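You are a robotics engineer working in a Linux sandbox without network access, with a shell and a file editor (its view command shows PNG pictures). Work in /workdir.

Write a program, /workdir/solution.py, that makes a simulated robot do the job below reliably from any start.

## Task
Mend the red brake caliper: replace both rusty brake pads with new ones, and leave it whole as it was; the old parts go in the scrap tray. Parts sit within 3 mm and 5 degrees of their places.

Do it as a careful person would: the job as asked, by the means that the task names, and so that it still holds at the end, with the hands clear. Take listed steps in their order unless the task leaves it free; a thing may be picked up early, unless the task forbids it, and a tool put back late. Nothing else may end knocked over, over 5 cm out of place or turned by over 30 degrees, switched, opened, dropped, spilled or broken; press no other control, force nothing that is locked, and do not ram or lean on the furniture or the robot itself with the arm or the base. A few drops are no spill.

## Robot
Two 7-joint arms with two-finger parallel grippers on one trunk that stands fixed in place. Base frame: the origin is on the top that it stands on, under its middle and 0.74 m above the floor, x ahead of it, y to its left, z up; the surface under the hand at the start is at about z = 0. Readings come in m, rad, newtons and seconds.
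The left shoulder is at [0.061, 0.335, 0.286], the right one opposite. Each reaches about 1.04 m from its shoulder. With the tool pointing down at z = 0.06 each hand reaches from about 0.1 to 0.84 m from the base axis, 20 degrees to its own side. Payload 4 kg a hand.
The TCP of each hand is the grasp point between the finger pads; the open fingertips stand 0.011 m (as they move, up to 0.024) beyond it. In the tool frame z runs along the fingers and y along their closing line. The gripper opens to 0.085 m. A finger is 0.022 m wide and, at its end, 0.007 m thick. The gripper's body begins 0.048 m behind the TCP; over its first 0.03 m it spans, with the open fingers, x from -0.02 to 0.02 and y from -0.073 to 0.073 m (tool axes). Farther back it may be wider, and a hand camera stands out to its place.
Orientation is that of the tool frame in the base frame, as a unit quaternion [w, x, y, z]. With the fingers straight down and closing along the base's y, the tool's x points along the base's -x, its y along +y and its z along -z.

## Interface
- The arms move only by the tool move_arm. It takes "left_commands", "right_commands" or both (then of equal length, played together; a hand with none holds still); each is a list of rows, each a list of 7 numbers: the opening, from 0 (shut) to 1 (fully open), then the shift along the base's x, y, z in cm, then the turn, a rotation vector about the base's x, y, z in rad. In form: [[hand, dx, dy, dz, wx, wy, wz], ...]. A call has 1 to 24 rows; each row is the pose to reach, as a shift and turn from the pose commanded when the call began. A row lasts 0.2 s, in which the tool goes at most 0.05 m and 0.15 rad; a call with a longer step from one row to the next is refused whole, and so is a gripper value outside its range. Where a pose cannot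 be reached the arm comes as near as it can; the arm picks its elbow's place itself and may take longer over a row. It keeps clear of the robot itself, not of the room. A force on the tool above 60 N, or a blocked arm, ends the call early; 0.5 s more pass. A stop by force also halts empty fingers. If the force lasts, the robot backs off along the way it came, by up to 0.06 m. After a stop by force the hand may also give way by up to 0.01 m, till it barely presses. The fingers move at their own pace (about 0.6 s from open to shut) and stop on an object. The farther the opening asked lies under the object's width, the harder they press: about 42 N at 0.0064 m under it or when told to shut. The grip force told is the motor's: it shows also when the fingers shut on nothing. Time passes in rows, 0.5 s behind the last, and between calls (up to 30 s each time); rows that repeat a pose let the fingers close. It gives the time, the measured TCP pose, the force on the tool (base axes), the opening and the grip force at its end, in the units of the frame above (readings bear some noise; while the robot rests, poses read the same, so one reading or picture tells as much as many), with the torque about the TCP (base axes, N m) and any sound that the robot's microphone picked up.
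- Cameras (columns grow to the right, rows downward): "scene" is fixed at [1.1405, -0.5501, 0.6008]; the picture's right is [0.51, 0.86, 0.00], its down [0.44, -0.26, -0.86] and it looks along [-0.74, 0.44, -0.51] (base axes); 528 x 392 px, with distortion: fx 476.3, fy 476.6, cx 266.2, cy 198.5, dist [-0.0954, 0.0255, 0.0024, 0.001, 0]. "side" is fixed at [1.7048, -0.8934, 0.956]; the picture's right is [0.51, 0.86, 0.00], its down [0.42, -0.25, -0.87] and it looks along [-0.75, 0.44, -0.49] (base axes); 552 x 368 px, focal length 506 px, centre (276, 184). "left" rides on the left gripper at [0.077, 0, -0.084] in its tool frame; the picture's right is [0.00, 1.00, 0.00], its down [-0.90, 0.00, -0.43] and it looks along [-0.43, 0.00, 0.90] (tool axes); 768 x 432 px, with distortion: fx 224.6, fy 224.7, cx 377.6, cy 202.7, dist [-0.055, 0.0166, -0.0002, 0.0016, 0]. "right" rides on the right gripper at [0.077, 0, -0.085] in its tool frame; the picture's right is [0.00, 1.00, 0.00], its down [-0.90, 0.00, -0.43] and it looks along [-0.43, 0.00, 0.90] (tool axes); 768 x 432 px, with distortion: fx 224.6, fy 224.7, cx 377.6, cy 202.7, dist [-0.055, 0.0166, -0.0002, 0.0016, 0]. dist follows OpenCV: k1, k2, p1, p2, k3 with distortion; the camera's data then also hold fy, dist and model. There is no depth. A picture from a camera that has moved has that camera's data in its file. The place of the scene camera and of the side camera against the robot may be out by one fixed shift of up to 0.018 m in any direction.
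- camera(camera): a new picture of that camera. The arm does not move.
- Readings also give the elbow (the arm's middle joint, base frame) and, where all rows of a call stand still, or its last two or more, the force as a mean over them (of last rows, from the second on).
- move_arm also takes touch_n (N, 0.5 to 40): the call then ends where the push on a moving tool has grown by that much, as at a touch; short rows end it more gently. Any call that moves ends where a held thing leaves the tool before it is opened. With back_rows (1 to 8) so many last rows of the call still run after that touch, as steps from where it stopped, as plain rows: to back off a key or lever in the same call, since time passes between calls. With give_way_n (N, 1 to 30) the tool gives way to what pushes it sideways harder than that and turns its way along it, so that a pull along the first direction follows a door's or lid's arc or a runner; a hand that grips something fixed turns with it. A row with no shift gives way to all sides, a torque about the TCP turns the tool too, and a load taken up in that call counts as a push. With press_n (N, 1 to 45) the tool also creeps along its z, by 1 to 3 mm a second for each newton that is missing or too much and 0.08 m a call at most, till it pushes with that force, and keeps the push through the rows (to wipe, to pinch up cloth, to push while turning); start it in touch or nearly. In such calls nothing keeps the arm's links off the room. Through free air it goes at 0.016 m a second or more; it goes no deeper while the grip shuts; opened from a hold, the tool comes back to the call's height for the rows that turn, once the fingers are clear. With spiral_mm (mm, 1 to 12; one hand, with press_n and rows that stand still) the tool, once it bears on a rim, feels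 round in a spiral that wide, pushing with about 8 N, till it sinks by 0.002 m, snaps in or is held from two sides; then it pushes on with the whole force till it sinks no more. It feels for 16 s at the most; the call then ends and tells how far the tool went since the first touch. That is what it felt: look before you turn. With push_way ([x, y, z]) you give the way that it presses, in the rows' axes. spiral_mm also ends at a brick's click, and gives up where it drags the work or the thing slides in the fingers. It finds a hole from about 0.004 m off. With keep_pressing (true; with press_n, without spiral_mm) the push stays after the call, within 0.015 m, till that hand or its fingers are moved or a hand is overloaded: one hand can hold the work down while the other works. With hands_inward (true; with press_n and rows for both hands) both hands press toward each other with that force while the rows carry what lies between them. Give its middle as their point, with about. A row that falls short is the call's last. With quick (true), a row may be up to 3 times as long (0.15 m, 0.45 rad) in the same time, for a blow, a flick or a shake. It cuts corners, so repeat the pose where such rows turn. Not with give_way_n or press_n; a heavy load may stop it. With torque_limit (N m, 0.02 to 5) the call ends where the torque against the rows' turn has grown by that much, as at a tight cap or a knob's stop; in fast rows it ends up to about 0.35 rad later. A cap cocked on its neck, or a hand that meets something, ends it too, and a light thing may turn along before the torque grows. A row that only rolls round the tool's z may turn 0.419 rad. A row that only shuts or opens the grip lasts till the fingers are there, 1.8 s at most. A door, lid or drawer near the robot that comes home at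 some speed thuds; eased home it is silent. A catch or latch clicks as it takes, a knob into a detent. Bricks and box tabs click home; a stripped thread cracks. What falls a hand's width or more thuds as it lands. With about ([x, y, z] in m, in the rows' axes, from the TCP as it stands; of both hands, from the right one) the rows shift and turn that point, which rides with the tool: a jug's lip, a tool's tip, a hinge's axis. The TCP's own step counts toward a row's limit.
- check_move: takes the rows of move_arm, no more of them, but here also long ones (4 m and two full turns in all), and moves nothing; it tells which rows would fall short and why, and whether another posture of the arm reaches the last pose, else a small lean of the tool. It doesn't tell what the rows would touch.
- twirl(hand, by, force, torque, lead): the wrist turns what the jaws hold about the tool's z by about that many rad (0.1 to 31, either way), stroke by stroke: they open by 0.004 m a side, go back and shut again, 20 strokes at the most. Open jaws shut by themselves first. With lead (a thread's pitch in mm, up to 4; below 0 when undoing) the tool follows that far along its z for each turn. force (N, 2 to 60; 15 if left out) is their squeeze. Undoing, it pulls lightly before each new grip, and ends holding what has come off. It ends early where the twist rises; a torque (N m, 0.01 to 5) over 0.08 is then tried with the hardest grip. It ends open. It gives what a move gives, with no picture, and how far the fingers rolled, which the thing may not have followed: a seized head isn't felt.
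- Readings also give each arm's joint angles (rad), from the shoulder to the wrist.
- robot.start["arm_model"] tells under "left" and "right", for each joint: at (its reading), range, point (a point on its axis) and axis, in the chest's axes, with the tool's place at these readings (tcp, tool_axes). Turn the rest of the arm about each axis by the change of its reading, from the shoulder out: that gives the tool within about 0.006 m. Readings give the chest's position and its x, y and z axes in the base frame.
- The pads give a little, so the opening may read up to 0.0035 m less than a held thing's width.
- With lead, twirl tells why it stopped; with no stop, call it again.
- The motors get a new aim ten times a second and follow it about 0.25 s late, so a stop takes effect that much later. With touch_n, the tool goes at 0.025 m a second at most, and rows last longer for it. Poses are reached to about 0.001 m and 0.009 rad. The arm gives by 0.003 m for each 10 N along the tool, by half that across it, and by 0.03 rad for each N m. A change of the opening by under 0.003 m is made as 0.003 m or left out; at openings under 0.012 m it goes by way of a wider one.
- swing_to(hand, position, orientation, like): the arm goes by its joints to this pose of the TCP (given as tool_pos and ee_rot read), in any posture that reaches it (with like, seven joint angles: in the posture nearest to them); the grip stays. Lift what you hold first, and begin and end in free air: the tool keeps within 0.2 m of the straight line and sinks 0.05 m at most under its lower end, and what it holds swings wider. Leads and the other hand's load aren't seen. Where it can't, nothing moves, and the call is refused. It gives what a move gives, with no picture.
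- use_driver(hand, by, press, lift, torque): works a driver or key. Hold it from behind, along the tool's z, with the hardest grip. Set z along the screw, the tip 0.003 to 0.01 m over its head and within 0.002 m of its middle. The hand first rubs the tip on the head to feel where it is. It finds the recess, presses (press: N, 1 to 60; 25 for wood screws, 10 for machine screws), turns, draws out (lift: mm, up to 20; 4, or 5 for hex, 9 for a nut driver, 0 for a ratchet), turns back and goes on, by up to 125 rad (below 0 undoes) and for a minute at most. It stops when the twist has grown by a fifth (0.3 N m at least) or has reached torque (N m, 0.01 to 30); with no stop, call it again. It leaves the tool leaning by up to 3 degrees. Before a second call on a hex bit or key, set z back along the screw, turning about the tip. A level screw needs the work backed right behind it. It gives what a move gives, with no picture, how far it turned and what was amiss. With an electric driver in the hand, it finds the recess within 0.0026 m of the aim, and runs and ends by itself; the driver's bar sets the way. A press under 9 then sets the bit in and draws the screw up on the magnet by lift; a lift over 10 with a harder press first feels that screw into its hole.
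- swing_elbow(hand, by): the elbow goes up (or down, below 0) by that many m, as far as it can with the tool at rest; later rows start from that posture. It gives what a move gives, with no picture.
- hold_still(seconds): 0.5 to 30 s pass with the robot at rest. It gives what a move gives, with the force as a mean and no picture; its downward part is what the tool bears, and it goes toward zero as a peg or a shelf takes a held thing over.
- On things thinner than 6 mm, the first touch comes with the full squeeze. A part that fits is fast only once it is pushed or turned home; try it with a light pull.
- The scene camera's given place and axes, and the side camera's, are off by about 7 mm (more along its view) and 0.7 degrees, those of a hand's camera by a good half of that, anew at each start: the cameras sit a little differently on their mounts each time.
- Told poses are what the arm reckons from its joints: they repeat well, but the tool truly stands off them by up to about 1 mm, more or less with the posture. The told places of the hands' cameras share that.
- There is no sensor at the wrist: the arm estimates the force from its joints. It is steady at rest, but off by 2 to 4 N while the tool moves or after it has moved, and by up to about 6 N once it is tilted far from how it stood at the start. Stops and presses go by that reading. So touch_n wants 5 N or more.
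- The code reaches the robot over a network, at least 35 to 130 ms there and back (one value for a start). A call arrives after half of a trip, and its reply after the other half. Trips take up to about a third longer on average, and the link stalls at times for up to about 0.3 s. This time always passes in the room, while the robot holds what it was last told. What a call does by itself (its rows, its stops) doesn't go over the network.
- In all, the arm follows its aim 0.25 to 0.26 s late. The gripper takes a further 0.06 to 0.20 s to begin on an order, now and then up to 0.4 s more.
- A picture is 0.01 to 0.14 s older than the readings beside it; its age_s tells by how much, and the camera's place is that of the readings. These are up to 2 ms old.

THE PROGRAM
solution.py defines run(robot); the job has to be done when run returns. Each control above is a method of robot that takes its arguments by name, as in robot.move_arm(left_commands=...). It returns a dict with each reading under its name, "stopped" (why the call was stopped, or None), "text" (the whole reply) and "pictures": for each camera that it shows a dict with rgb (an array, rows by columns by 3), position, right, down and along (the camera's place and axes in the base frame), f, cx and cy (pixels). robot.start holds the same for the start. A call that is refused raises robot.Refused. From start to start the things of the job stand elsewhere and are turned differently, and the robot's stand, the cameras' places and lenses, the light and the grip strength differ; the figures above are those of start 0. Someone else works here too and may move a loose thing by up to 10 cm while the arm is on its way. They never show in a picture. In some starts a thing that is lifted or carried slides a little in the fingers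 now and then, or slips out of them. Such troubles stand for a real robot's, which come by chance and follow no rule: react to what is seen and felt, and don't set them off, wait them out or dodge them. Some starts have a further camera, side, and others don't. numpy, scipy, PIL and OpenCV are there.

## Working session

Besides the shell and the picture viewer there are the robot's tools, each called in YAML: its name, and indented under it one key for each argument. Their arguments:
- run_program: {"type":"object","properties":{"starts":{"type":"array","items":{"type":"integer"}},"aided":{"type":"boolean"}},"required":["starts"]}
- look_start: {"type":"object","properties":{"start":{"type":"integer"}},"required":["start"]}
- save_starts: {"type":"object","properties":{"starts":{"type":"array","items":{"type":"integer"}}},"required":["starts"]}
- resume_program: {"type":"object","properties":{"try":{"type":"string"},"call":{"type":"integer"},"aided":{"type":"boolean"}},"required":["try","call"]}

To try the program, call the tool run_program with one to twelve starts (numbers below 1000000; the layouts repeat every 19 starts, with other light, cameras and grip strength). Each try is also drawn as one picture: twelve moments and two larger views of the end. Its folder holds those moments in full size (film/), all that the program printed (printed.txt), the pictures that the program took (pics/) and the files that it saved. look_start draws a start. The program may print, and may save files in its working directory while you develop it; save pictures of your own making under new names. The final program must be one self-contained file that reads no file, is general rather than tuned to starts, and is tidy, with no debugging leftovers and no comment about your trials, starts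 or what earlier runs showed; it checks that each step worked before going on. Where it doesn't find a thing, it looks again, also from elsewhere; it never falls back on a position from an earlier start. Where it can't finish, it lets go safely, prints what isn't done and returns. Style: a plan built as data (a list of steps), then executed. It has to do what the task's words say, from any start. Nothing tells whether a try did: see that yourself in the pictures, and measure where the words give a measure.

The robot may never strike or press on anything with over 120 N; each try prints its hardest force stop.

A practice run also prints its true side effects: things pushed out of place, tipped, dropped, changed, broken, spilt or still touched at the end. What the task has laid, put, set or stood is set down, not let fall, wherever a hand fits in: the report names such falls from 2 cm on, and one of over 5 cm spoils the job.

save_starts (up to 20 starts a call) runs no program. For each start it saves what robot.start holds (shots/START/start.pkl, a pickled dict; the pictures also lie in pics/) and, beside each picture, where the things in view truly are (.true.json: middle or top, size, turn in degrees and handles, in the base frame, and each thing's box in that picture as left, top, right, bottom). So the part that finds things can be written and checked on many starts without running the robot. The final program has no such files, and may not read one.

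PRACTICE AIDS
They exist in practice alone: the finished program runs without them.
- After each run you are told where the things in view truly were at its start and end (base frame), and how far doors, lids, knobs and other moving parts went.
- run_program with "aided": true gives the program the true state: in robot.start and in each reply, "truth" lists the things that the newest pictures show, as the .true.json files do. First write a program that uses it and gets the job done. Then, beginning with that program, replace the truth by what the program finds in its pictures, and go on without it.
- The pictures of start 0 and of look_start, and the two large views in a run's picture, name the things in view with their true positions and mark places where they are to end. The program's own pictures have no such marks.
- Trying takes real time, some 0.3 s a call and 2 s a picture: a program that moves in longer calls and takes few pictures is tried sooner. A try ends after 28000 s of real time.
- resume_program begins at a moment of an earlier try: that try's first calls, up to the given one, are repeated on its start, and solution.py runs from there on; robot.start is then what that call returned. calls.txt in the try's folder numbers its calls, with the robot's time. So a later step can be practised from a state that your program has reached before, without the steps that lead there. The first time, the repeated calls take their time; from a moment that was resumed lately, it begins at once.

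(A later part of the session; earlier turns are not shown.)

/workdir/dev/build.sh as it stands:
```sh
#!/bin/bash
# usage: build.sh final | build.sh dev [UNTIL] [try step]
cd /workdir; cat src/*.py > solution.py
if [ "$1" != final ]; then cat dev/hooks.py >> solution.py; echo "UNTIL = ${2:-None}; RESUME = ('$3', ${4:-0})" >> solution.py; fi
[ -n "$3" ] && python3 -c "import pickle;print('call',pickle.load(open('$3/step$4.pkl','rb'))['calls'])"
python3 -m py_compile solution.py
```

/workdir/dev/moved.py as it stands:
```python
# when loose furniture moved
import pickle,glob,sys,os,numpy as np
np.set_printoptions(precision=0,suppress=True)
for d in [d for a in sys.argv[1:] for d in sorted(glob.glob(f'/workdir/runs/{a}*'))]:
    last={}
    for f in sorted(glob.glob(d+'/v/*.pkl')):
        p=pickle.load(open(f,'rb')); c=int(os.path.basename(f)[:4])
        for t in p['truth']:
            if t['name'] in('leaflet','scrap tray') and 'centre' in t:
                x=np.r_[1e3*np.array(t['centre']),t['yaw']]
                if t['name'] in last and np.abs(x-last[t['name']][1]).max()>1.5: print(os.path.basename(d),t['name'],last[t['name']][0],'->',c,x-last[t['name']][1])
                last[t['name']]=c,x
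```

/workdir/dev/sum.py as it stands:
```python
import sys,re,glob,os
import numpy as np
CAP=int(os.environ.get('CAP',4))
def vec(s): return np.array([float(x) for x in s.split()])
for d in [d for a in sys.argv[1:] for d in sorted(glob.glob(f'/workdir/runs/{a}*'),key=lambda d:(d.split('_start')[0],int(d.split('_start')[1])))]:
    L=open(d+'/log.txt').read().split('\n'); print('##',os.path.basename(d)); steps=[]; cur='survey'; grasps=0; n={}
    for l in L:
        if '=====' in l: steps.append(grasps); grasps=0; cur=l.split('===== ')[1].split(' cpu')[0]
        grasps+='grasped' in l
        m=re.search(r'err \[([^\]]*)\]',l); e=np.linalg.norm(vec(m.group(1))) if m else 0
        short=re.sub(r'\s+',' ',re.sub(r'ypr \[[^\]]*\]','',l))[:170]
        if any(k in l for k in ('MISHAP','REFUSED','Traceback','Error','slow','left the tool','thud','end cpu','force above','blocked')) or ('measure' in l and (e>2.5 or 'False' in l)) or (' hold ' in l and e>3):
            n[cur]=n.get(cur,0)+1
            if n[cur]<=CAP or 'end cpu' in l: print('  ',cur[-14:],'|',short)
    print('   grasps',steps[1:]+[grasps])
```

```bash
cd /workdir && cat src/g_job.py; cat dev/hooks.py
```

```text
# ------------------------------------------------------------------------------------------ job

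LENS_PLAY = 4, 4, 8, 0.008, 0.008, 0.008


class Job:
    """What is known of the bench, and the steps of the repair."""

    def __init__(self, robot):
        self.robot, self.bench, self.worker = robot, Bench(), None
        self.hands = [Hand(robot, side) for side in ("left", "right")]
        self.caliper, self.rack = Thing("caliper", caliper_shape()), Thing("rack", rack_shape())
        self.tray = Thing("scrap tray", tray_shape())
        self.body = Thing("robot", body_shape([hand.shoulder for hand in self.hands]), np.eye(4))
        self.parts = {part.name: part for part in (
            Clip("clip"), Spring("spring"), Pin("first pin"), Pin("second pin"), Pad("first old pad", "rust", 8),
            Pad("second old pad", "rust", 8), Pad("first new pad", "blue", 15), Pad("second new pad", "blue", 15))}
        self.bench.things = [self.body, self.caliper, self.rack, self.tray, *self.parts.values()]

    # Finding the furniture

    def survey(self):
        """Finds the caliper, the rack and the tray, and learns how the hand camera sits on its mount."""
        for hand in self.hands:
            hand.move(raised(hand.aim, max(0, 420 - hand.aim[2, 3])))
        views = next(filter(None, map(self.overview, self.sightings())), None)
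        if not views:
            raise GiveUp("the caliper was not found")
        self.bench.learn(views)
        self.find_stand(self.tray, views)
        loaded = Thing("rack", rack_shape() + [solid.moved(slot) for slot in RACK_SLOTS for solid in pad_shape("blue", 15)])
        self.find_stand(loaded, views)
        self.rack.pose = loaded.pose
        slots = sorted((self.rack.pose @ slot for slot in RACK_SLOTS), key=lambda slot: norm(slot[:3, 3] - self.worker.hand.shoulder))
        self.parts["first new pad"].pose, self.parts["second new pad"].pose = slots
        self.bench.learn(views)
        close = self.worker.look(apply(self.caliper.pose, (0, 0, 70)), 165, 4, self.caliper)
        clip, merits = self.parts["clip"], []
        for _ in range(2):
            self.caliper.pose = self.caliper.pose @ turn("z", 180)
            self.fill_seats()
            merits.append(search(clip, close, self.bench.others(clip), [clip.seat], np.eye(3), FLAT)[1])
        self.caliper.pose = self.caliper.pose @ turn("z", 180 * (merits[0] > merits[1]))
        self.fill_seats()
        if self.calibrate(views + close, (6, 4, 3, 2, 2)) < 0.45:
            raise GiveUp("the caliper does not look as expected")
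        self.fill_seats()
        self.bench.learn(views + close)

    def sightings(self):
        """Places where the caliper may stand, from one camera after the other."""
        for name in ("scene", *self.robot.start["pictures"]):
            view = View(self.robot.camera(camera=name)["pictures"][name])
            view.tones -= view.wood()
            for pose in self.bench.patches(self.caliper, np.nan_to_num(self.bench.paint(view, "red", 60), nan=1), 2):
                if min(norm(pose[:2, 3] - hand.shoulder[:2]) for hand in self.hands) < 700:
                    yield pose

    def overview(self, guess):
        """Looks at a place from high up with the nearer arm; gives the views if the caliper is there."""
        hand, idle = sorted(self.hands, key=lambda hand: norm(guess[:2, 3] - hand.shoulder[:2]))
        self.worker = Worker(hand, self.bench, self.body)
        idle.swing(shift(400, idle.shoulder[1], 420) @ turn("z", 180) @ DOWN)
        hand.swing(shift(400, hand.shoulder[1], 380) @ turn("z", 180) @ DOWN)
        views = self.worker.look(guess[:3, 3] + (0, 0, 40), 430, 3)
        guesses = [shift(x, y) @ guess @ turn("z", yaw) for x, y in itertools.product(range(-60, 61, 20), repeat=2)
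                   for yaw in range(0, 180, 15)]
        if views:
            search(self.caliper, views, [], guesses, np.eye(3), 8 * FLAT)
            starts = [self.caliper.pose @ turn("z", yaw) for yaw in (0, 90)]
            self.caliper.pose = max(starts, key=lambda start: refine(
                Thing("trial", self.caliper.solids, start), list(map(copy, views)), [], start, 8 * FLAT, LENS_PLAY, (8, 6, 4, 3))[0])
            if self.calibrate(views, (8, 6, 4, 3)) > 0.5:
                return views
        self.caliper.pose = None

    def calibrate(self, views, reaches):
        fit, move = refine(self.caliper, views, self.bench.others(self.caliper), self.caliper.pose, 8 * FLAT, LENS_PLAY, reaches)
        self.worker.lens = self.worker.lens @ move
        return fit

    def fill_seats(self):
        seats = {"clip": shift(-41, 0, 106), "spring": shift(z=84), "first pin": shift(2, -PIN_Y, PIN_Z),
                 "second pin": shift(2, PIN_Y, PIN_Z)}
        for name, yaw in (("first", 180), ("second", 0)):
            seats[name + " old pad"] = seats[name + " new pad"] = turn("z", yaw) @ shift(-26, 0, 40)
        for name, part in self.parts.items():
            part.seat = self.caliper.pose @ seats[name]
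            part.pose = part.pose if "new" in name else part.seat

    def find_stand(self, thing, views):
        """Finds the rack or the tray as a gap in the bench's wood; looks from other places if need be."""
        for offset in (-300, 0), (300, 0), (0, -200), (0, 200), None:
            thing.pose, others, results = None, self.bench.others(thing), []
            for patch in self.bench.patches(thing, ~(self.bench.wood | self.bench.footprints(others))):
                spins = [patch @ turn("z", yaw) for yaw in range(0, 360, 30)]
                match = search(thing, views, others, spins, np.eye(3), 8 * FLAT)[1]
                results.append((match * best_fit(thing, views, others, [thing.pose], 5 * FLAT), thing.pose))
            merit, pose = max(results, key=lambda result: result[0])
            thing.pose = pose if merit > 0.3 else None
            if merit > 0.3:
                return
            if offset:
                views = views + self.worker.look(apply(self.caliper.pose, (*offset, 0)), 420, 1)
                self.bench.learn(views)
        raise GiveUp(f"the {thing.name} was not found")

    def track_tray(self, views):
        """Follows the tray if it has been moved, and tells whether it has stayed in its place."""
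        tray, others, before = self.tray, self.bench.others(self.tray, *self.in_tray()), self.tray.pose
        contents = self.in_tray()
        for attempt in range(3):
            if best_fit(tray, views, others + contents, [tray.pose], 4 * FLAT) > 0.4:
                break
            views = self.worker.look(tray.centre, 300 + 60 * attempt, 2, tray)
            guesses = [shift(x, y) @ before @ turn("z", yaw) for x, y in itertools.product(range(-140, 141, 20), repeat=2)
                       for yaw in range(0, 180, 15)]
            search(tray, views, others, guesses, np.eye(3), 8 * FLAT, self.bench.is_free)
        else:
            raise GiveUp("the scrap tray was lost from sight")
        stayed = norm(apply(before, tray.corners) - apply(tray.pose, tray.corners), axis=1).max() < 8
        for part in () if stayed else contents:
            part.pose = tray.pose @ inv(before) @ part.pose
        return stayed

    def in_tray(self):
        return [part for part in self.parts.values() if part is not self.worker.held and self.is_scrapped(part)]

    # Finding the parts

    def find(self, part, sides):
        """Looks from so many sides where the part should be, then around there, then all over the bench."""
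        under = part.centre * (1, 1, 0)
        places = [(under, 300), (under, 420), *((thing.centre, 400) for thing in (self.caliper, self.rack, self.tray))]
        for place in None, *places:
            if place and not self.spot(part, self.worker.look(*place, 3, part)):
                continue
            if self.measure(part, self.worker.look(part.centre, 170, sides, part)):
                return
        raise GiveUp(f"the {part.name} was not found")

    def spot(self, part, views, within=2000):
        """Takes the part to be whatever the views show in its colours that nothing else accounts for."""
        others, before, is_free = self.bench.others(part), part.pose, self.bench.is_free
        hints = [hint for view in views for hint in Evidence(view, part, others, part.centre[None], within, is_free).hints(30)
                 if norm(hint - part.centre) < within + part.radius]
        if hints:
            guesses = [shift(*hint) @ turn("z", yaw) @ lie for hint in hints for yaw in range(0, 360, 20) for lie in part.rests]
            search(part, views, others, guesses, np.eye(3), FREE * (8, 8, 8, 10, 10, 10), is_free)
            if search(part, views, others, part.doubles(), np.eye(3), FREE * (4, 4, 4, 6, 6, 6), is_free)[0] > 0.08:
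                return True
        part.pose = before
        return False

    def measure(self, part, views):
        """Fits the part to close views, and tells whether they bear that out."""
        others, fittings, believed, is_free = self.bench.others(part), part.fittings(), part.pose, self.bench.is_free
        if isinstance(part, Pin) and fittings:
            gain = search(part, views, others, fittings, part.seat[:3, :3], ALONG + SLACK, is_free)[0]
            if best_fit(part, views, others, [part.pose], ALONG + SLACK, part.seat[:3, :3], (3, 2, 2)) + 2 * gain > 0.85:
                part.pose = part.seat @ shift((inv(part.seat) @ part.pose)[0, 3])
                return True
        landings = [self.bench.landing(part, pose, 40) for pose, tilt in part.toppled() if tilt < 65]
        search(part, views, others, [believed, *(pose for pose in landings if pose is not None)], np.eye(3), 4 * FREE, is_free)
        merit, pose = self.judge(part, views, [part.pose, believed, *fittings[:1]])
        if merit < 1.3 and not part.is_seated() and self.spot(part, views, 70):
            merit, pose = max((merit, pose), self.judge(part, views, [part.pose]), key=lambda result: result[0])
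        part.pose = pose if merit > 0.6 else believed
        return merit > 0.6

    def judge(self, part, views, starts):
        """Fits the part freely, then to its seat or onto what it lies on if it is near; gives a merit and the pose."""
        others, is_free = self.bench.others(part), self.bench.is_free
        fit = best_fit(part, views, others, starts, 2 * FREE)
        free, (level, tilt) = part.pose, part.toppled()[0]
        landing = self.bench.landing(part, level, 6)
        if part.is_seated():
            part.pose = part.seat
        elif tilt < 9 and landing is not None:
            search(part, views, others, [landing], np.eye(3), 2 * FLAT, is_free)
            resting = best_fit(part, views, others, [part.pose], 2 * FLAT, reaches=(3, 2, 2)) + 0.15
            fit, part.pose = (resting, part.pose) if resting > fit else (fit, free)
        points = apply(part.pose, part.hull)
        adrift = max(-points[:, 2].min(), self.bench.clearance(points, others, hilly=False).min(), 4) - 4
        return fit + 2 * search(part, views, others, [part.pose], np.eye(3), 0 * FREE, is_free)[0] - adrift / 6, part.pose

    def is_out(self, part):
        """Whether the part lies low, beside the caliper."""
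        points = apply(inv(self.caliper.pose) @ part.pose, part.hull)
        return points[:, 2].min() < 8 and np.abs(points[:, :2]).max(1).min() > 70

    def is_scrapped(self, part):
        points = apply(inv(self.tray.pose) @ part.pose, part.hull)
        return np.all(np.abs(points[:, :2]) < (87, 67)) and points[:, 2].min() < 15

    def is_seated(self, part):
        return part.is_seated()

    # Moving the parts

    def take(self, part, grip):
        """Picks the part up; if it lies loose, after a last look at it from just above."""
        worker, planned = self.worker, part.pose
        if worker.held:
            return
        if not part.is_seated():
            worker.hand.opening = Hand.WIDE
            worker.go(hover(part.pose @ grip.pose))
            views, others = [worker.picture()], self.bench.others(part)
            search(part, views, others, [planned], np.eye(3), 6 * FLAT, self.bench.is_free)
            if best_fit(part, views, others, [planned, part.pose], 3 * FLAT) < 0.35 or not part.is_at(planned, 6, 8):
                raise Mishap(f"the {part.name} is not where it was")
            part.pose = planned
        worker.grasp(part, grip)
        worker.lift()

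    def put_aside(self, part):
        """Sets the part on a free bit of the bench: so that it can be fitted from there, or else stood up."""
        worker = self.worker
        righting = list(part.bench_grips())
        fitting = [worker.pair(part, [grip], *part.targets()) for grip in righting if grip.exact]
        fitting = [choice.grip._replace(cost=choice.cost) for choice in fitting if choice]

        def is_handy(goal):
            jogs = [shift(*goal[:3, 3] + (x, y, 0)) @ turn("z", x * y / 9) @ frame(goal[:3, :3]) for x in (-6, 6) for y in (-6, 6)]
            return all(any(worker.reachable(part, jog, wanted)) for jog in jogs)

        for wanted, rest in (fitting, part.rests[0]), *itertools.product((righting, part.grips), part.rests[::-1]):
            goals, costs = self.bench.spots(part, rest, self.caliper.centre, worker.hand.shoulder)
            if not wanted or not len(goals):
                continue
            costs = (costs + np.min([grip.cost + worker.hand.strain(goals @ grip.pose) for grip in wanted], 0)
                     + 3 * (not worker.held) * (norm(goals[:, :2, 3] - part.pose[:2, 3], axis=1) < 25))
            choice = worker.choose(part, part.grips, goals[:, None], costs, True, is_handy)
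            if choice:
                self.take(part, choice.grip)
                worker.go(hover(choice.goal @ worker.grip.pose))
                return worker.set_down(choice.goal)
        raise Mishap(f"there is no way to move the {part.name}")

    def scrap(self, pad):
        """Leans the pad into a clear part of the tray and lets it slide off the fingers."""
        worker, goals, costs = self.worker, [], []
        if not worker.held:
            self.track_tray(worker.look(self.tray.centre, 230, 1, self.tray))
        for x, y, yaw, side in itertools.product(range(-40, 41, 10), (-12, 0, 12), range(0, 360, 30), SIDES):
            flat = shift(x, y, 4) @ turn("z", yaw) @ pad.rests[1 + (side < 0)]
            margin = (np.array([81, 61]) - np.abs(apply(flat, pad.corners)[:, :2])).min()
            crowding = sum(max(0, 80 - norm(apply(self.tray.pose, (x, y, 5)) - other.centre)) for other in self.in_tray())
            for lean in (0, 45, 55) if margin > 4 else ():
                goals.append([self.tray.pose @ raised(flat, 2) @ turn("y", -side * lean)])
                costs.append(max(0, 12 - margin) / 5 + crowding / 10 + (40 - abs(x)) / 20 + (lean > 45))
        choice = worker.choose(pad, pad.grips, goals, costs, True)
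        if not choice:
            return self.put_aside(pad)
        self.take(pad, choice.grip)
< truncated lines 259-293 >
...nd height() < entry.entered and "snap" not in hand.heard:
                worker.feel(tool((*entry.way[-1][:2], -14)), force=entry.force, pace=2)
            if entry.sound in hand.heard and height() < entry.landed:
                worker.expect(hand.move(raised(hand.pose, 0.5)))
                return worker.release()
        worker.grip = worker.grip._replace(exact=False)
        raise Mishap(f"the {part.name} does not go in")

    def work(self, pin, end, by_head):
        """Grips a pin that is in its hole, and twists it along till it stands out by so much."""
        worker, out = self.worker, pin.stand_out()
        station, width, lead, swing = (51 - np.clip(min(out, end), 0, 4), 11, 7, 17) if by_head else (23.5, 6, 12, 11)
        choice = worker.choose(pin, pin.grips_at(station, width), [pin.stroke(out, end, swing)])
        worker.expect(choice, f"the {pin.name} is out of reach")
        worker.grasp(pin, choice.grip)
        worker.twist(pin.seat, end - out, lead, swing)

    def draw(self, pin):
        """Twists the pin out, first by its head, then with the fingers behind the head."""
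        worker, out = self.worker, pin.stand_out()
        if out is not None and out < 28:
            self.work(pin, 34, by_head=True)
            return worker.release()
        if out is not None:
            self.work(pin, 98, by_head=False)
            if pin.stand_out() is not None:
                return worker.release()
            pin.unroll(-worker.hand.pose[:3, 2])
            worker.grip = worker.grip._replace(pose=inv(pin.pose) @ worker.hand.pose, rise=7, exact=False)
            worker.lift()
        self.put_aside(pin)

    def insert(self, pin):
        """Starts the pin in its hole; one that is in it is pushed on, or twisted if pushing did not do."""
        worker, out = self.worker, pin.stand_out()
        if out is None:
            return self.start(pin)
        if out > pin.pushed_from - 3:
            pin.pushed_from = np.inf
            self.work(pin, max(out - 30, 0) - 0.5, by_head=True)
            return worker.release()
        pin.pushed_from = out
        knuckles = [grip._replace(pose=grip.pose @ shift(y=2), opening=0) for grip in pin.grips_at(68, 0, depth=18)]
        choice = worker.choose(pin, knuckles, [pin.stroke(out, -7, 0)])
        worker.expect(choice, f"the {pin.name} is out of reach")
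        worker.hand.opening = 0
        worker.go(hover(pin.pose @ choice.grip.pose))
        worker.approach(pin.pose @ choice.grip.pose)
        worker.shove(pin.seat, out + 5)
        pin.pose = pin.seat
        worker.expect(worker.hand.move(hover(worker.hand.aim), pace=10))

    def start(self, pin):
        """Feels the tip into the hole, and twists the pin in till the hole bears it."""
        worker, hand = self.worker, self.worker.hand
        goal = self.fetch(pin)
        if goal is None:
            return
        worker.go(raised(goal, 10) @ worker.grip.pose)
        for z, y in itertools.islice(pin.trims, 6):
            before = shift(*pin.seat[:3, :3] @ (0, y, z)) @ goal
            worker.feel(before @ worker.grip.pose, force=25)
            hand.settle(before @ worker.grip.pose)
            worker.feel(before @ shift(-20) @ worker.grip.pose, force=7, pace=2)
            if (inv(pin.seat) @ pin.pose)[0, 3] < 86.7:
                worker.twist(pin.pose, 48 - (inv(pin.seat) @ pin.pose)[0, 3], 7, 14)
                slides = [pin.pose @ shift(slide) for slide in range(0, 41, 2)]
                search(pin, [worker.picture()], self.bench.others(pin), slides, pin.pose[:3, :3], SLACK)
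                if (inv(pin.seat) @ pin.pose)[0, 3] < 72:
                    pin.pushed_from = np.inf
                    return worker.release()
                break
        worker.feel(goal @ worker.grip.pose, force=40)
        worker.grip = worker.grip._replace(exact=False)
        raise Mishap(f"the {pin.name} does not go in")

    # Running the plan

    def perform(self, step):
        """Looks and acts in turn till the part is seen to be where the step wants it."""
        part, worker, trouble = self.parts[step.part], self.worker, None
        for _ in range(24):
            try:
                worker.unwind()
                if not worker.held:
                    self.find(part, 4 if trouble else 2)
                    if step.is_done(self, part):
                        return
                step.act(self, part)
            except Mishap as mishap:
                trouble = mishap
                self.recover()
        raise GiveUp(trouble or f"the {part.name} did not stay in place")

    def recover(self):
        """Gets the hand clear after a mishap. It keeps a load that it still has, unless that is stuck."""
        worker, hand = self.worker, self.worker.hand
        part, up = worker.held, raised(hand.aim, np.clip(180 - hand.aim[2, 3], 0, 70))
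        stuck = isinstance(part, Pin) and part.stand_out() is not None
        if part and (stuck or not worker.is_holding() or not hand.move(up, pace=8, touch_n=25)):
            hand.jaws(worker.grip.opening)
            worker.held = None
        if not hand.move(up, pace=8, touch_n=15) and not hand.stopped:
            hand.swing(worker.home())

    def withdraw(self):
        """Sets down whatever is still held, if need be right where it is, and takes the hand away."""
        worker, hand = self.worker, self.worker.hand
        for _ in range(3):
            try:
                if worker.held:
                    self.put_aside(worker.held)
                hand.opening = Hand.WIDE
                return worker.go(worker.home())
            except Mishap:
                self.recover()
        if worker.held:
            start = hand.aim
            hand.move(raised(start, -start[2, 3]), touch_n=8)
            hand.jaws(worker.grip.opening)
            hand.move(start, pace=10)


Step = namedtuple("Step", "words part act is_done")

PLAN = [
    Step("pull the clip off", "clip", Job.put_aside, Job.is_out),
    Step("draw the first pin", "first pin", Job.draw, Job.is_out),
    Step("draw the second pin", "second pin", Job.draw, Job.is_out),
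    Step("lift the spring off", "spring", Job.put_aside, Job.is_out),
    Step("scrap the first old pad", "first old pad", Job.scrap, Job.is_scrapped),
    Step("scrap the second old pad", "second old pad", Job.scrap, Job.is_scrapped),
    Step("fit the first new pad", "first new pad", Job.fit, Job.is_seated),
    Step("fit the second new pad", "second new pad", Job.fit, Job.is_seated),
    Step("put the spring back", "spring", Job.fit, Job.is_seated),
    Step("push the first pin home", "first pin", Job.insert, Job.is_seated),
    Step("push the second pin home", "second pin", Job.insert, Job.is_seated),
    Step("snap the clip on", "clip", Job.fit, Job.is_seated),
]


def run(robot):
    job, remaining = Job(robot), list(PLAN)
    try:
        job.survey()
        while remaining:
            job.perform(remaining[0])
            remaining.pop(0)
        print("Both pads are replaced and the caliper is whole again.")
    except (GiveUp, Mishap, robot.Refused) as reason:
        print(f"Stopped, because {reason}. Not done: {'; '.join(step.words for step in remaining)}.")
    if job.worker:
        job.withdraw()


# ---- dev hooks
import pickle, time, traceback, os
import warnings; warnings.filterwarnings("ignore", message="Gimbal")
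np.set_printoptions(precision=1, suppress=True, linewidth=200)
_LOG = open("log.txt", "w"); _S = dict(calls=0, t=0, truth=[], pics=0, job=None, depth=0)
def log(*a):
    print(f"{_S['calls']:4d} {_S['t']:6.1f} " + "  " * _S['depth'] + " ".join(f"{x:.2f}" if isinstance(x, (float, np.floating)) else str(x) for x in a), file=_LOG, flush=True)
class Spy:
    def __init__(s, robot, start): s.r, s.start, s.Refused = robot, start, robot.Refused
    def __getattr__(s, name):
        if name.startswith('__'): raise AttributeError(name)
        def call(**k):
            try: r = getattr(s.r, name)(**k)
            except s.Refused as e: log("REFUSED", name, str(e)[:200]); raise
            _S['calls'] += 1; _S['t'] = r.get('time_s', _S['t'])
            if name == 'camera':
                t = r.get('truth') or []; _S['truth'] = t['things'] if isinstance(t, dict) else t; _S['pics'] += 1
            side = 'left' if 'left_commands' in k or k.get('hand') == 'left' else 'right'
            extra = [l[:150] for l in r['text'].split('\n') if 'heard' in l or 'out of reach' in l or 'refus' in l]
            stop = r['stopped'] or ''
            if (stop or extra) and name != 'camera':
                log("  !", name, 1000 * np.array(r[side + '_tool_pos']), np.array(r[side + '_force']), f"touch {k.get('touch_n')}" if 'asked' in stop else stop[:110], *extra)
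            return r
        return call
_NAMES = {'clip': 'pin clip', 'spring': 'cross spring', 'pin': 'pad pin', 'old pad': 'rusty brake pad', 'new pad': 'new brake pad', 'scrap tray': 'scrap tray'}
def terr(p):
    name = [v for k, v in _NAMES.items() if p.name.endswith(k)]
    ts = [t for t in _S['truth'] if name and t['name'] == name[0]]
    if not ts or p.pose is None: return ''
    t = min(ts, key=lambda t: norm(1e3 * np.array(t['centre']) - p.centre))
    return f"err {p.centre - 1e3 * np.array(t['centre'])} true yaw {t['yaw']} tilt {t['tilt']}"
def show(p):
    if p.pose is None: return 'None'
    s = f"{p.centre} ypr {Rotation.from_matrix(p.pose[:3, :3]).as_euler('ZYX', True)}"
    if getattr(p, 'seat', None) is not None and norm(p.seat[:3, 3] - p.pose[:3, 3]) < 110: s += f" seat {(inv(p.seat) @ p.pose)[:3, 3]}"
    return s + ' ' + terr(p)
def trace(cls, name, after=None, before=None):
    f = getattr(cls, name)
    def g(self, *a, **k):
        if before: before(self, *a)
        _S['depth'] += bool(before); t0 = time.process_time()
        try: r = f(self, *a, **k)
        except (Mishap, GiveUp) as e:
            if not getattr(e, 'logged', 0): log("MISHAP in", name, e); e.logged = 1
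            raise
        finally: _S['depth'] -= bool(before)
        if after: after(self, r, *a)
        if time.process_time() - t0 > 12 and not before: log("slow", name, time.process_time() - t0)
        return r
    setattr(cls, name, g)
def state(job):
    w = job.worker
    return dict(poses={t.name: (t.pose, getattr(t, 'seat', None)) for t in job.bench.things}, lens=w.lens, wood=w.wood, side=w.hand.side, aim=w.hand.aim,
                opening=w.hand.opening, held=w.held and w.held.name, grip=w.grip and tuple(w.grip), calls=_S['calls'], pose=w.hand.pose, width=w.hand.width, angles=w.hand.angles,
                maps=[np.packbits(job.bench.wood), np.packbits(job.bench.free)])
def restore(job, d):
    for t in job.bench.things: t.pose, t.seat = d['poses'].get(t.name, (t.pose, None))
    b = job.bench; b.wood, b.free = (np.unpackbits(m).reshape(b.free.shape) > 0 for m in d['maps']); b.learn([])
    hand = [h for h in job.hands if h.side == d['side']][0]; w = job.worker = Worker(hand, b, job.body)
    w.lens, w.wood, hand.aim, hand.opening, w.held, w.grip = d['lens'], d['wood'], d['aim'], d['opening'], job.parts.get(d['held']), d['grip'] and Grip(*d['grip'])
    hand.pose, hand.width, hand.angles = d['pose'], d['width'], d['angles']
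def _picture(self):
    p = self.robot.camera(camera=self.side)["pictures"][self.side]
    if _S['job'] and _S['job'].worker:
        os.makedirs('v', exist_ok=True)
        pickle.dump(dict(p, state=state(_S['job']), truth=_S['truth']), open(f"v/{_S['calls']:04d}.pkl", 'wb'))
    return p
Hand.picture = _picture
_best_fit, _search = best_fit, search
def best_fit(thing, *a, **k):
    r = _best_fit(thing, *a, **k); log("  fit", thing.name, r, show(thing)); return r
def search(thing, *a, **k):
    r = _search(thing, *a, **k); log("  search", thing.name, *r, show(thing)); return r
def _step(job, step):
    log("=====", step.words, 'cpu', time.process_time(), 'pics', _S['pics']); pickle.dump(state(job), open(f"step{[s.words for s in PLAN].index(step.words)}.pkl", 'wb'))
def _choice(w, r, part, *a):
    if not r: return log("choose: none")
    tool = r[1] @ r[0].pose
    log("choose grip", r[0].pose[:3, 3], r[0].pose[:3, 2] * 10, 'w', r[0].width, 'cost', r[0].cost, 'goal', r[1][:3, 3], 'tool z', tool[:3, 2] * 10, 'q', w.hand.posture(tool))
trace(Job, 'perform', before=_step)
trace(Job, 'calibrate', lambda j, r, *a: log("calibrate", r, show(j.caliper), gap(np.eye(4), j.worker.lens) * [1, 1, 1, 57, 57, 57]))
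trace(Job, 'measure', lambda j, r, p, v: log("measure", p.name, r, show(p)))
trace(Job, 'recover', before=lambda j: log("recover"))
trace(Job, 'find', before=lambda j, p, n: log("find", p.name))
trace(Worker, 'choose', _choice)
trace(Worker, 'grasp', lambda w, r, p, g: log("grasped", p.name, w.hand.pose[:3, 3], 'w', w.hand.width, 'q', w.hand.angles))
trace(Worker, 'release', before=lambda w: log("release", w.held.name, show(w.held).split(' err')[0], w.hand.force))
trace(Worker, 'twist', lambda w, r, ax, d, *a: log("twist", d, '->', r, w.hand.force))
trace(Worker, 'shove', lambda w, r, ax, d: log("shove", d, (inv(ax) @ w.hand.pose)[:3, 3], w.hand.force))
trace(Job, 'judge', lambda j, r, *a: log("  judge", r[0]))
_feel = Worker.feel
def feel(w, *g, **k):
    r = _feel(w, *g, **k)
    if not r and w.held and w.held.seat is not None and norm(w.held.pose[:3, 3] - w.held.seat[:3, 3]) < 120: log("felt", w.held.name, (inv(w.held.seat) @ w.held.pose)[:3, 3], k.get('force'))
    return r
Worker.feel = feel
_shove = Worker.shove
def shove(w, ax, d):
    move = w.hand.move
    def m(*g, **k): r = move(*g, **k); log("   shoving", (inv(ax) @ w.hand.pose)[:3, 3], w.hand.force @ ax[:3, :3]); return r
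    w.hand.move = m
    try: _shove(w, ax, d)
    finally: del w.hand.move
Worker.shove = shove
for _n in ('start', 'fit', 'take', 'put_aside', 'scrap', 'draw', 'insert'):
    for _k, _s in enumerate(PLAN):
        if _s.act is getattr(Job, _n): PLAN[_k] = _s._replace(act=lambda j, p, _n=_n: getattr(j, _n)(p))
    trace(Job, _n)
trace(Worker, 'go'); trace(Worker, 'viewpoints'); trace(Job, 'spot')
_init, _survey, _run = Job.__init__, Job.survey, run
def _new_init(self, robot): _init(self, robot); _S['job'] = self
Job.__init__ = _new_init
def run(robot):
    global PLAN
    start = robot.start
    if 'arm_model' not in start:
        d = pickle.load(open(f"/workdir/{RESUME[0]}/step{RESUME[1]}.pkl", 'rb')); start = pickle.load(open(f"/workdir/{RESUME[0]}/start.pkl", 'rb'))
        _S['calls'] = d['calls']; Job.survey = lambda job: restore(job, d); done = PLAN[:RESUME[1]]
        _perform = Job.perform; Job.perform = lambda job, step: None if step in done and not _S.get('on') else (_S.update(on=1), _perform(job, step))
    pickle.dump({k: v for k, v in start.items()}, open('start.pkl', 'wb'))
    if UNTIL is not None: PLAN = PLAN[:UNTIL]
    try: _run(Spy(robot, start))
    except Exception: log(traceback.format_exc()); print(traceback.format_exc()[-900:])
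    log("end cpu", time.process_time(), 'pics', _S['pics'])
```

```bash
cd /workdir && sed -n 255,298p src/g_job.py; dev/build.sh dev; wc -l solution.py
```

```text
        choice = worker.choose(pad, pad.grips, goals, costs, True)
        if not choice:
            return self.put_aside(pad)
        self.take(pad, choice.grip)
        worker.go(hover(choice.goal @ worker.grip.pose))
        if self.track_tray([worker.picture()]):
            worker.set_down(choice.goal)

    def fetch(self, part):
        """Takes the part so that it can be fitted and gives the goal; else sets it down for a new grip."""
        worker = self.worker
        choice = (not worker.held or worker.grip.exact) and worker.choose(part, [grip for grip in part.grips if grip.exact], *part.targets())
        if not choice:
            return self.put_aside(part)
        self.take(part, choice.grip)
        return choice.goal

    def fit(self, part):
        """Lowers a pad, the spring or the clip into its seat, shifting it a little when it catches."""
        worker, hand, entry = self.worker, self.worker.hand, part.ENTRY
        goal = self.fetch(part)
        if goal is None:
            return

        def tool(offset):
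            return shift(*part.seat[:3, :3] @ (np.array(offset) + (*trim, 0))) @ goal @ worker.grip.pose

        def height():
            return (hand.pose @ inv(worker.grip.pose))[2, 3] - goal[2, 3]

        for attempt, trim in enumerate(itertools.islice(part.trims, entry.tries)):
            worker.feel(tool(entry.way[0]), force=20) if attempt else worker.go(tool(entry.way[0]))
            hand.settle(tool(entry.way[0]))
            if not worker.feel(*map(tool, entry.way[1:]), pace=3):
                continue
            hand.settle(tool(entry.way[-1]))
            hand.heard = ""
            worker.feel(tool((*entry.way[-1][:2], -5)), force=8, pace=2.5)
            if entry.force and height() < entry.entered and "snap" not in hand.heard:
                worker.feel(tool((*entry.way[-1][:2], -14)), force=entry.force, pace=2)
            if entry.sound in hand.heard and height() < entry.landed:
                worker.expect(hand.move(raised(hand.pose, 0.5)))
                return worker.release()
        worker.grip = worker.grip._replace(exact=False)
1754 solution.py
```

run_program:
  starts: [3,8,9,5,15,10]
  aided: true

```text
start 3: the program ran to its end; ended at 1204 s after 656 calls; force stops 0; side effects: none; picture: runs/026_start3/film.png
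truly, at the start (base frame, m): new brake pad middle [0.198, -0.155, 0.036], turned 0.0 degrees; new brake pad middle [0.262, -0.155, 0.036], turned 0.0 degrees; cross spring middle [0.47, -0.135, 0.095], turned 0.0 degrees; pad pin middle [0.472, -0.162, 0.096], turned -92.0 degrees; pad pin middle [0.472, -0.108, 0.096], turned -92.0 degrees; pin clip middle [0.429, -0.135, 0.106], turned 0.0 degrees; rusty brake pad middle [0.448, -0.135, 0.072], turned 0.0 degrees; rusty brake pad middle [0.492, -0.135, 0.072], turned 180.0 degrees; scrap top [0.68, -0.135, 0.004], turned -20.0 degrees; leaflet middle [0.415, 0.112, 0.133], turned -11.0 degrees
truly, at the end (base frame, m): new brake pad middle [0.489, -0.135, 0.072], turned -180.0 degrees; new brake pad middle [0.451, -0.135, 0.072], turned 0.0 degrees; cross spring middle [0.47, -0.135, 0.095], turned -180.0 degrees; pad pin middle [0.472, -0.162, 0.096], turned 88.0 degrees; pad pin middle [0.472, -0.108, 0.096], turned 90.0 degrees; pin clip middle [0.429, -0.135, 0.106], turned 180.0 degrees; rusty brake pad middle [0.649, -0.131, 0.012], turned 25.0 degrees; rusty brake pad middle [0.716, -0.127, 0.008], turned 77.0 degrees; scrap top [0.68, -0.135, 0.004], turned -20.0 degrees; leaflet middle [0.415, 0.112, 0.133], turned -11.0 degrees; scrap tray middle [0.68, -0.135, 0.015], turned -20.0 degrees
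Both pads are replaced and the caliper is whole again.

start 8: the program ran to its end; ended at 1495 s after 834 calls; force stops 0; side effects: none; picture: runs/026_start8/film.png
truly, at the start (base frame, m): new brake pad middle [0.802, 0.155, 0.036], turned 180.0 degrees; new brake pad middle [0.738, 0.155, 0.036], turned 180.0 degrees; cross spring middle [0.53, 0.135, 0.095], turned 180.0 degrees; pad pin middle [0.528, 0.162, 0.096], turned 88.0 degrees; pad pin middle [0.528, 0.108, 0.096], turned 88.0 degrees; pin clip middle [0.571, 0.135, 0.106], turned 180.0 degrees; rusty brake pad middle [0.552, 0.135, 0.072], turned 180.0 degrees; rusty brake pad middle [0.508, 0.135, 0.072], turned 0.0 degrees; scrap top [0.292, 0.253, 0.004], turned -170.0 degrees; leaflet middle [0.605, -0.166, 0.133], turned -166.0 degrees; scrap tray middle [0.292, 0.253, 0.015], turned -170.0 degrees
truly, at the end (base frame, m): new brake pad middle [0.549, 0.134, 0.072], turned -180.0 degrees; new brake pad middle [0.511, 0.135, 0.072], turned 0.0 degrees; cross spring middle [0.53, 0.134, 0.095], turned 180.0 degrees; pad pin middle [0.527, 0.162, 0.096], turned -92.0 degrees; pad pin middle [0.528, 0.108, 0.096], turned -92.0 degrees; pin clip middle [0.571, 0.135, 0.106], turned -180.0 degrees; rusty brake pad middle [0.242, 0.257, 0.008], turned -172.0 degrees; rusty brake pad middle [0.324, 0.249, 0.008], turned -21.0 degrees; scrap top [0.292, 0.253, 0.004], turned -170.0 degrees; scrap tray middle [0.292, 0.253, 0.015], turned -170.0 degrees; leaflet middle [0.605, -0.166, 0.133], turned -166.0 degrees
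Both pads are replaced and the caliper is whole again.

start 9: the program ran to its end; ended at 1181 s after 632 calls; force stops 0; side effects: none; picture: runs/026_start9/film.png
truly, at the start (base frame, m): new brake pad middle [0.802, 0.155, 0.036], turned 180.0 degrees; new brake pad middle [0.738, 0.155, 0.036], turned 180.0 degrees; cross spring middle [0.53, 0.135, 0.095], turned 180.0 degrees; pad pin middle [0.528, 0.162, 0.096], turned 88.0 degrees; pad pin middle [0.528, 0.108, 0.096], turned 88.0 degrees; pin clip middle [0.571, 0.135, 0.106], turned 180.0 degrees; rusty brake pad middle [0.552, 0.135, 0.072], turned 180.0 degrees; rusty brake pad middle [0.508, 0.135, 0.072], turned 0.0 degrees; scrap top [0.227, 0.252, 0.004], turned 170.0 degrees; scrap tray middle [0.227, 0.252, 0.015], turned 170.0 degrees; leaflet middle [0.63, -0.085, 0.133], turned -164.0 degrees
truly, at the end (base frame, m): new brake pad middle [0.549, 0.135, 0.072], turned 180.0 degrees; new brake pad middle [0.511, 0.135, 0.072], turned 0.0 degrees; cross spring middle [0.53, 0.135, 0.095], turned 180.0 degrees; pad pin middle [0.528, 0.162, 0.096], turned 89.0 degrees; pad pin middle [0.528, 0.108, 0.096], turned -92.0 degrees; pin clip middle [0.571, 0.135, 0.106], turned 180.0 degrees; rusty brake pad middle [0.182, 0.272, 0.008], turned 155.0 degrees; rusty brake pad middle [0.251, 0.248, 0.008], turned 177.0 degrees; scrap top [0.227, 0.252, 0.004], turned 170.0 degrees; leaflet middle [0.63, -0.085, 0.133], turned -164.0 degrees; scrap tray middle [0.227, 0.252, 0.015], turned 170.0 degrees
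Both pads are replaced and the caliper is whole again.

start 5: the program ran to its end; ended at 1330 s after 690 calls; force stops 0; side effects: none; picture: runs/026_start5/film.png
truly, at the start (base frame, m): new brake pad middle [0.198, -0.155, 0.036], turned 0.0 degrees; new brake pad middle [0.262, -0.155, 0.036], turned 0.0 degrees; cross spring middle [0.47, -0.135, 0.095], turned 0.0 degrees; pad pin middle [0.472, -0.162, 0.096], turned -92.0 degrees; pad pin middle [0.472, -0.108, 0.096], turned -92.0 degrees; pin clip middle [0.429, -0.135, 0.106], turned 0.0 degrees; rusty brake pad middle [0.448, -0.135, 0.072], turned 0.0 degrees; rusty brake pad middle [0.492, -0.135, 0.072], turned 180.0 degrees; scrap top [0.727, -0.183, 0.004], turned 33.0 degrees; leaflet middle [0.47, 0.13, 0.133], turned -8.0 degrees
truly, at the end (base frame, m): new brake pad middle [0.489, -0.135, 0.072], turned 180.0 degrees; new brake pad middle [0.451, -0.135, 0.072], turned 0.0 degrees; cross spring middle [0.47, -0.135, 0.095], turned -180.0 degrees; pad pin middle [0.472, -0.162, 0.096], turned 89.0 degrees; pad pin middle [0.471, -0.108, 0.096], turned 90.0 degrees; pin clip middle [0.429, -0.135, 0.106], turned -179.0 degrees; rusty brake pad middle [0.761, -0.145, 0.008], turned -117.0 degrees; rusty brake pad middle [0.709, -0.197, 0.008], turned 16.0 degrees; scrap top [0.727, -0.183, 0.004], turned 33.0 degrees; leaflet middle [0.47, 0.13, 0.133], turned -8.0 degrees
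Both pads are replaced and the caliper is whole again.

start 15: the program ran to its end; ended at 1576 s after 784 calls; force stops 0; side effects: none; picture: runs/026_start15/film.png
truly, at the start (base frame, m): new brake pad middle [0.145, 0.202, 0.036], turned -90.0 degrees; new brake pad middle [0.145, 0.138, 0.036], turned -90.0 degrees; cross spring middle [0.165, -0.07, 0.095], turned -90.0 degrees; pad pin middle [0.138, -0.072, 0.096], turned 178.0 degrees; pad pin middle [0.192, -0.072, 0.096], turned 178.0 degrees; pin clip middle [0.165, -0.029, 0.106], turned -90.0 degrees; rusty brake pad middle [0.165, -0.048, 0.072], turned -90.0 degrees; rusty brake pad middle [0.165, -0.092, 0.072], turned 90.0 degrees; scrap top [0.22, -0.335, 0.004], turned -69.0 degrees; leaflet middle [0.418, 0.055, 0.133], turned -69.0 degrees; scrap tray middle [0.22, -0.335, 0.015], turned -69.0 degrees
truly, at the end (base frame, m): new brake pad middle [0.165, -0.051, 0.072], turned -90.0 degrees; new brake pad middle [0.166, -0.089, 0.072], turned 90.0 degrees; cross spring middle [0.165, -0.07, 0.095], turned -90.0 degrees; pad pin middle [0.138, -0.071, 0.096], turned 4.0 degrees; pad pin middle [0.192, -0.071, 0.096], turned -2.0 degrees; pin clip middle [0.165, -0.029, 0.106], turned -90.0 degrees; rusty brake pad middle [0.215, -0.287, 0.008], turned -85.0 degrees; rusty brake pad middle [0.228, -0.363, 0.008], turned -88.0 degrees; scrap top [0.22, -0.335, 0.004], turned -69.0 degrees; leaflet middle [0.418, 0.055, 0.133], turned -69.0 degrees
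Both pads are replaced and the caliper is whole again.

start 10: the program ran to its end; ended at 1326 s after 721 calls; force stops 0; side effects: none; picture: runs/026_start10/film.png
truly, at the start (base frame, m): new brake pad middle [0.198, -0.155, 0.036], turned 0.0 degrees; new brake pad middle [0.262, -0.155, 0.036], turned 0.0 degrees; cross spring middle [0.47, -0.135, 0.095], turned 0.0 degrees; pad pin middle [0.472, -0.162, 0.096], turned -92.0 degrees; pad pin middle [0.472, -0.108, 0.096], turned -92.0 degrees; pin clip middle [0.429, -0.135, 0.106], turned 0.0 degrees; rusty brake pad middle [0.448, -0.135, 0.072], turned 0.0 degrees; rusty brake pad middle [0.492, -0.135, 0.072], turned 180.0 degrees; scrap top [0.751, -0.118, 0.004], turned -13.0 degrees; leaflet middle [0.423, 0.123, 0.133], turned -5.0 degrees
truly, at the end (base frame, m): new brake pad middle [0.488, -0.136, 0.072], turned -180.0 degrees; new brake pad middle [0.451, -0.136, 0.072], turned 0.0 degrees; cross spring middle [0.469, -0.135, 0.095], turned 0.0 degrees; pad pin middle [0.471, -0.162, 0.096], turned -89.0 degrees; pad pin middle [0.471, -0.108, 0.096], turned -89.0 degrees; pin clip middle [0.429, -0.135, 0.106], turned 180.0 degrees; rusty brake pad middle [0.71, -0.121, 0.008], turned 89.0 degrees; rusty brake pad middle [0.783, -0.125, 0.008], turned 89.0 degrees; scrap top [0.751, -0.118, 0.004], turned -13.0 degrees; leaflet middle [0.423, 0.123, 0.133], turned -5.0 degrees
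Both pads are replaced and the caliper is whole again.
```

```bash
cd /workdir && python3 dev/sum.py 026 && python3 dev/moved.py 026
```

```text
## 026_start3
   the second pin |  190 377.8 measure second pin True [ 500.8 -108.2 95.9] seat [29.5 0. 0. ] err [-3.2 -0.2 -0.1] true yaw 58.0 tilt 89
   ap the clip on |  656 1204.2 end cpu 60.91 pics 81
   grasps [1, 3, 2, 1, 1, 1, 2, 1, 1, 1, 1, 1]
## 026_start5
   ap the clip on |  690 1330.1 end cpu 58.20 pics 80
   grasps [1, 3, 3, 1, 1, 1, 1, 1, 1, 1, 1, 1]
## 026_start8
    the first pin |  87 188.0 ! move_arm [440. 162.1 110. ] [-0.7 1.6 0. ] stopped in row 3 (left hand): the held thing left the tool; the commanded pose is now the measured one
    the first pin |  87 188.0 MISHAP in twist the first pin slipped out of the fingers
   second new pad |  427 844.8 REFUSED swing_to it found no way there; nothing moved
   second new pad |  429 846.6 REFUSED swing_to it found no way there; nothing moved
   second new pad |  430 847.7 MISHAP in go the arm cannot get there
   second new pad |  433 850.0 REFUSED swing_to it found no way there; nothing moved
   ap the clip on |  826 1495.2 end cpu 68.72 pics 93
   grasps [1, 3, 3, 1, 1, 1, 1, 2, 1, 1, 1, 1]
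## 026_start9
   second old pad |  299 584.0 measure second old pad True [184.6 270.9 14.3] err [ 2.6 -1.1 6.3] true yaw 155.0 tilt 90
   ap the clip on |  632 1181.2 end cpu 55.30 pics 81
   grasps [1, 2, 3, 1, 1, 1, 1, 2, 1, 1, 1, 1]
## 026_start10
   l the clip off |  28 74.1 measure clip True [ 426.5 -135.6 106. ] seat [-0. 0. 0.] err [-2.5 -0.6 -0. ] true yaw 0.0 tilt 0
   l the clip off |  54 137.2 measure clip True [ 715.8 -238.3 3.1] err [-3.2 1.7 0.1] true yaw 5.0 tilt 90
    the first pin |  59 152.0 measure first pin True [ 469.3 -162.8 95.9] seat [-0.1 0. 0. ] err [-2.7 -0.8 -0.1] true yaw -92.0 tilt 90
    the first pin |  120 250.8 measure first pin True [ 501.4 -162.5 95.9] seat [32. 0. 0.] err [-2.6 -0.5 -0.1] true yaw -89.0 tilt 90
   the second pin |  161 323.6 measure second pin True [ 469.3 -107.8 95.9] seat [0.3 0. 0. ] err [-2.7 0.2 -0.1] true yaw -92.0 tilt 90
   the second pin |  220 424.0 measure second pin True [ 500.5 -107.5 95.9] seat [31.5 0. 0. ] err [-2.5 0.5 -0.1] true yaw 91.0 tilt 90
   the spring off |  262 495.8 measure spring True [ 467.5 -135.3 95.2] seat [0. 0. 0.] err [-2.5 0.7 0.2] true yaw 1.0 tilt 0
   the spring off |  281 531.0 measure spring True [ 340.5 -259.9 11.3] err [-2.5 0.1 -0.7] true yaw 0.0 tilt 0
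    first old pad |  286 542.6 measure first old pad True [ 489.5 -135.1 72.5] seat [-0. 0. 0.] err [-2.5 -0.1 0.5] true yaw 180.0 tilt 0
   second old pad |  320 617.1 measure second old pad True [ 445.5 -135.4 72.5] seat [0. 0. 0.] err [-2.5 0.6 0.5] true yaw 0.0 tilt 0
   second old pad |  347 674.1 measure second old pad True [ 707.4 -121. 7.1] err [-2.6 0. -0.9] true yaw 89.0 tilt 90
   first pin home |  546 1015.7 measure first pin True [ 527.5 -162.4 95.9] seat [58.1 0. 0. ] err [-2.5 -0.4 -0.1] true yaw -89.0 tilt 90
   econd pin home |  633 1151.5 measure second pin True [ 527.5 -107.4 95.9] seat [58.5 0. 0. ] err [-3.5 0.6 -0.1] true yaw -88.0 tilt 90
   ap the clip on |  720 1321.3 measure clip True [ 426.5 -135.6 106. ] seat [-0. 0. 0.] err [-2.5 -0.6 -0. ] true yaw 180.0 tilt 0
   ap the clip on |  721 1325.8 end cpu 62.01 pics 86
   grasps [1, 3, 3, 1, 1, 1, 2, 1, 1, 1, 1, 2]
## 026_start15
   he spring back |  461 962.5 MISHAP in fit the spring does not go in
   he spring back |  531 1087.0 MISHAP in fit the spring does not go in
   ap the clip on |  784 1575.7 end cpu 62.88 pics 93
   grasps [1, 2, 3, 1, 1, 1, 1, 2, 3, 1, 1, 1]
```

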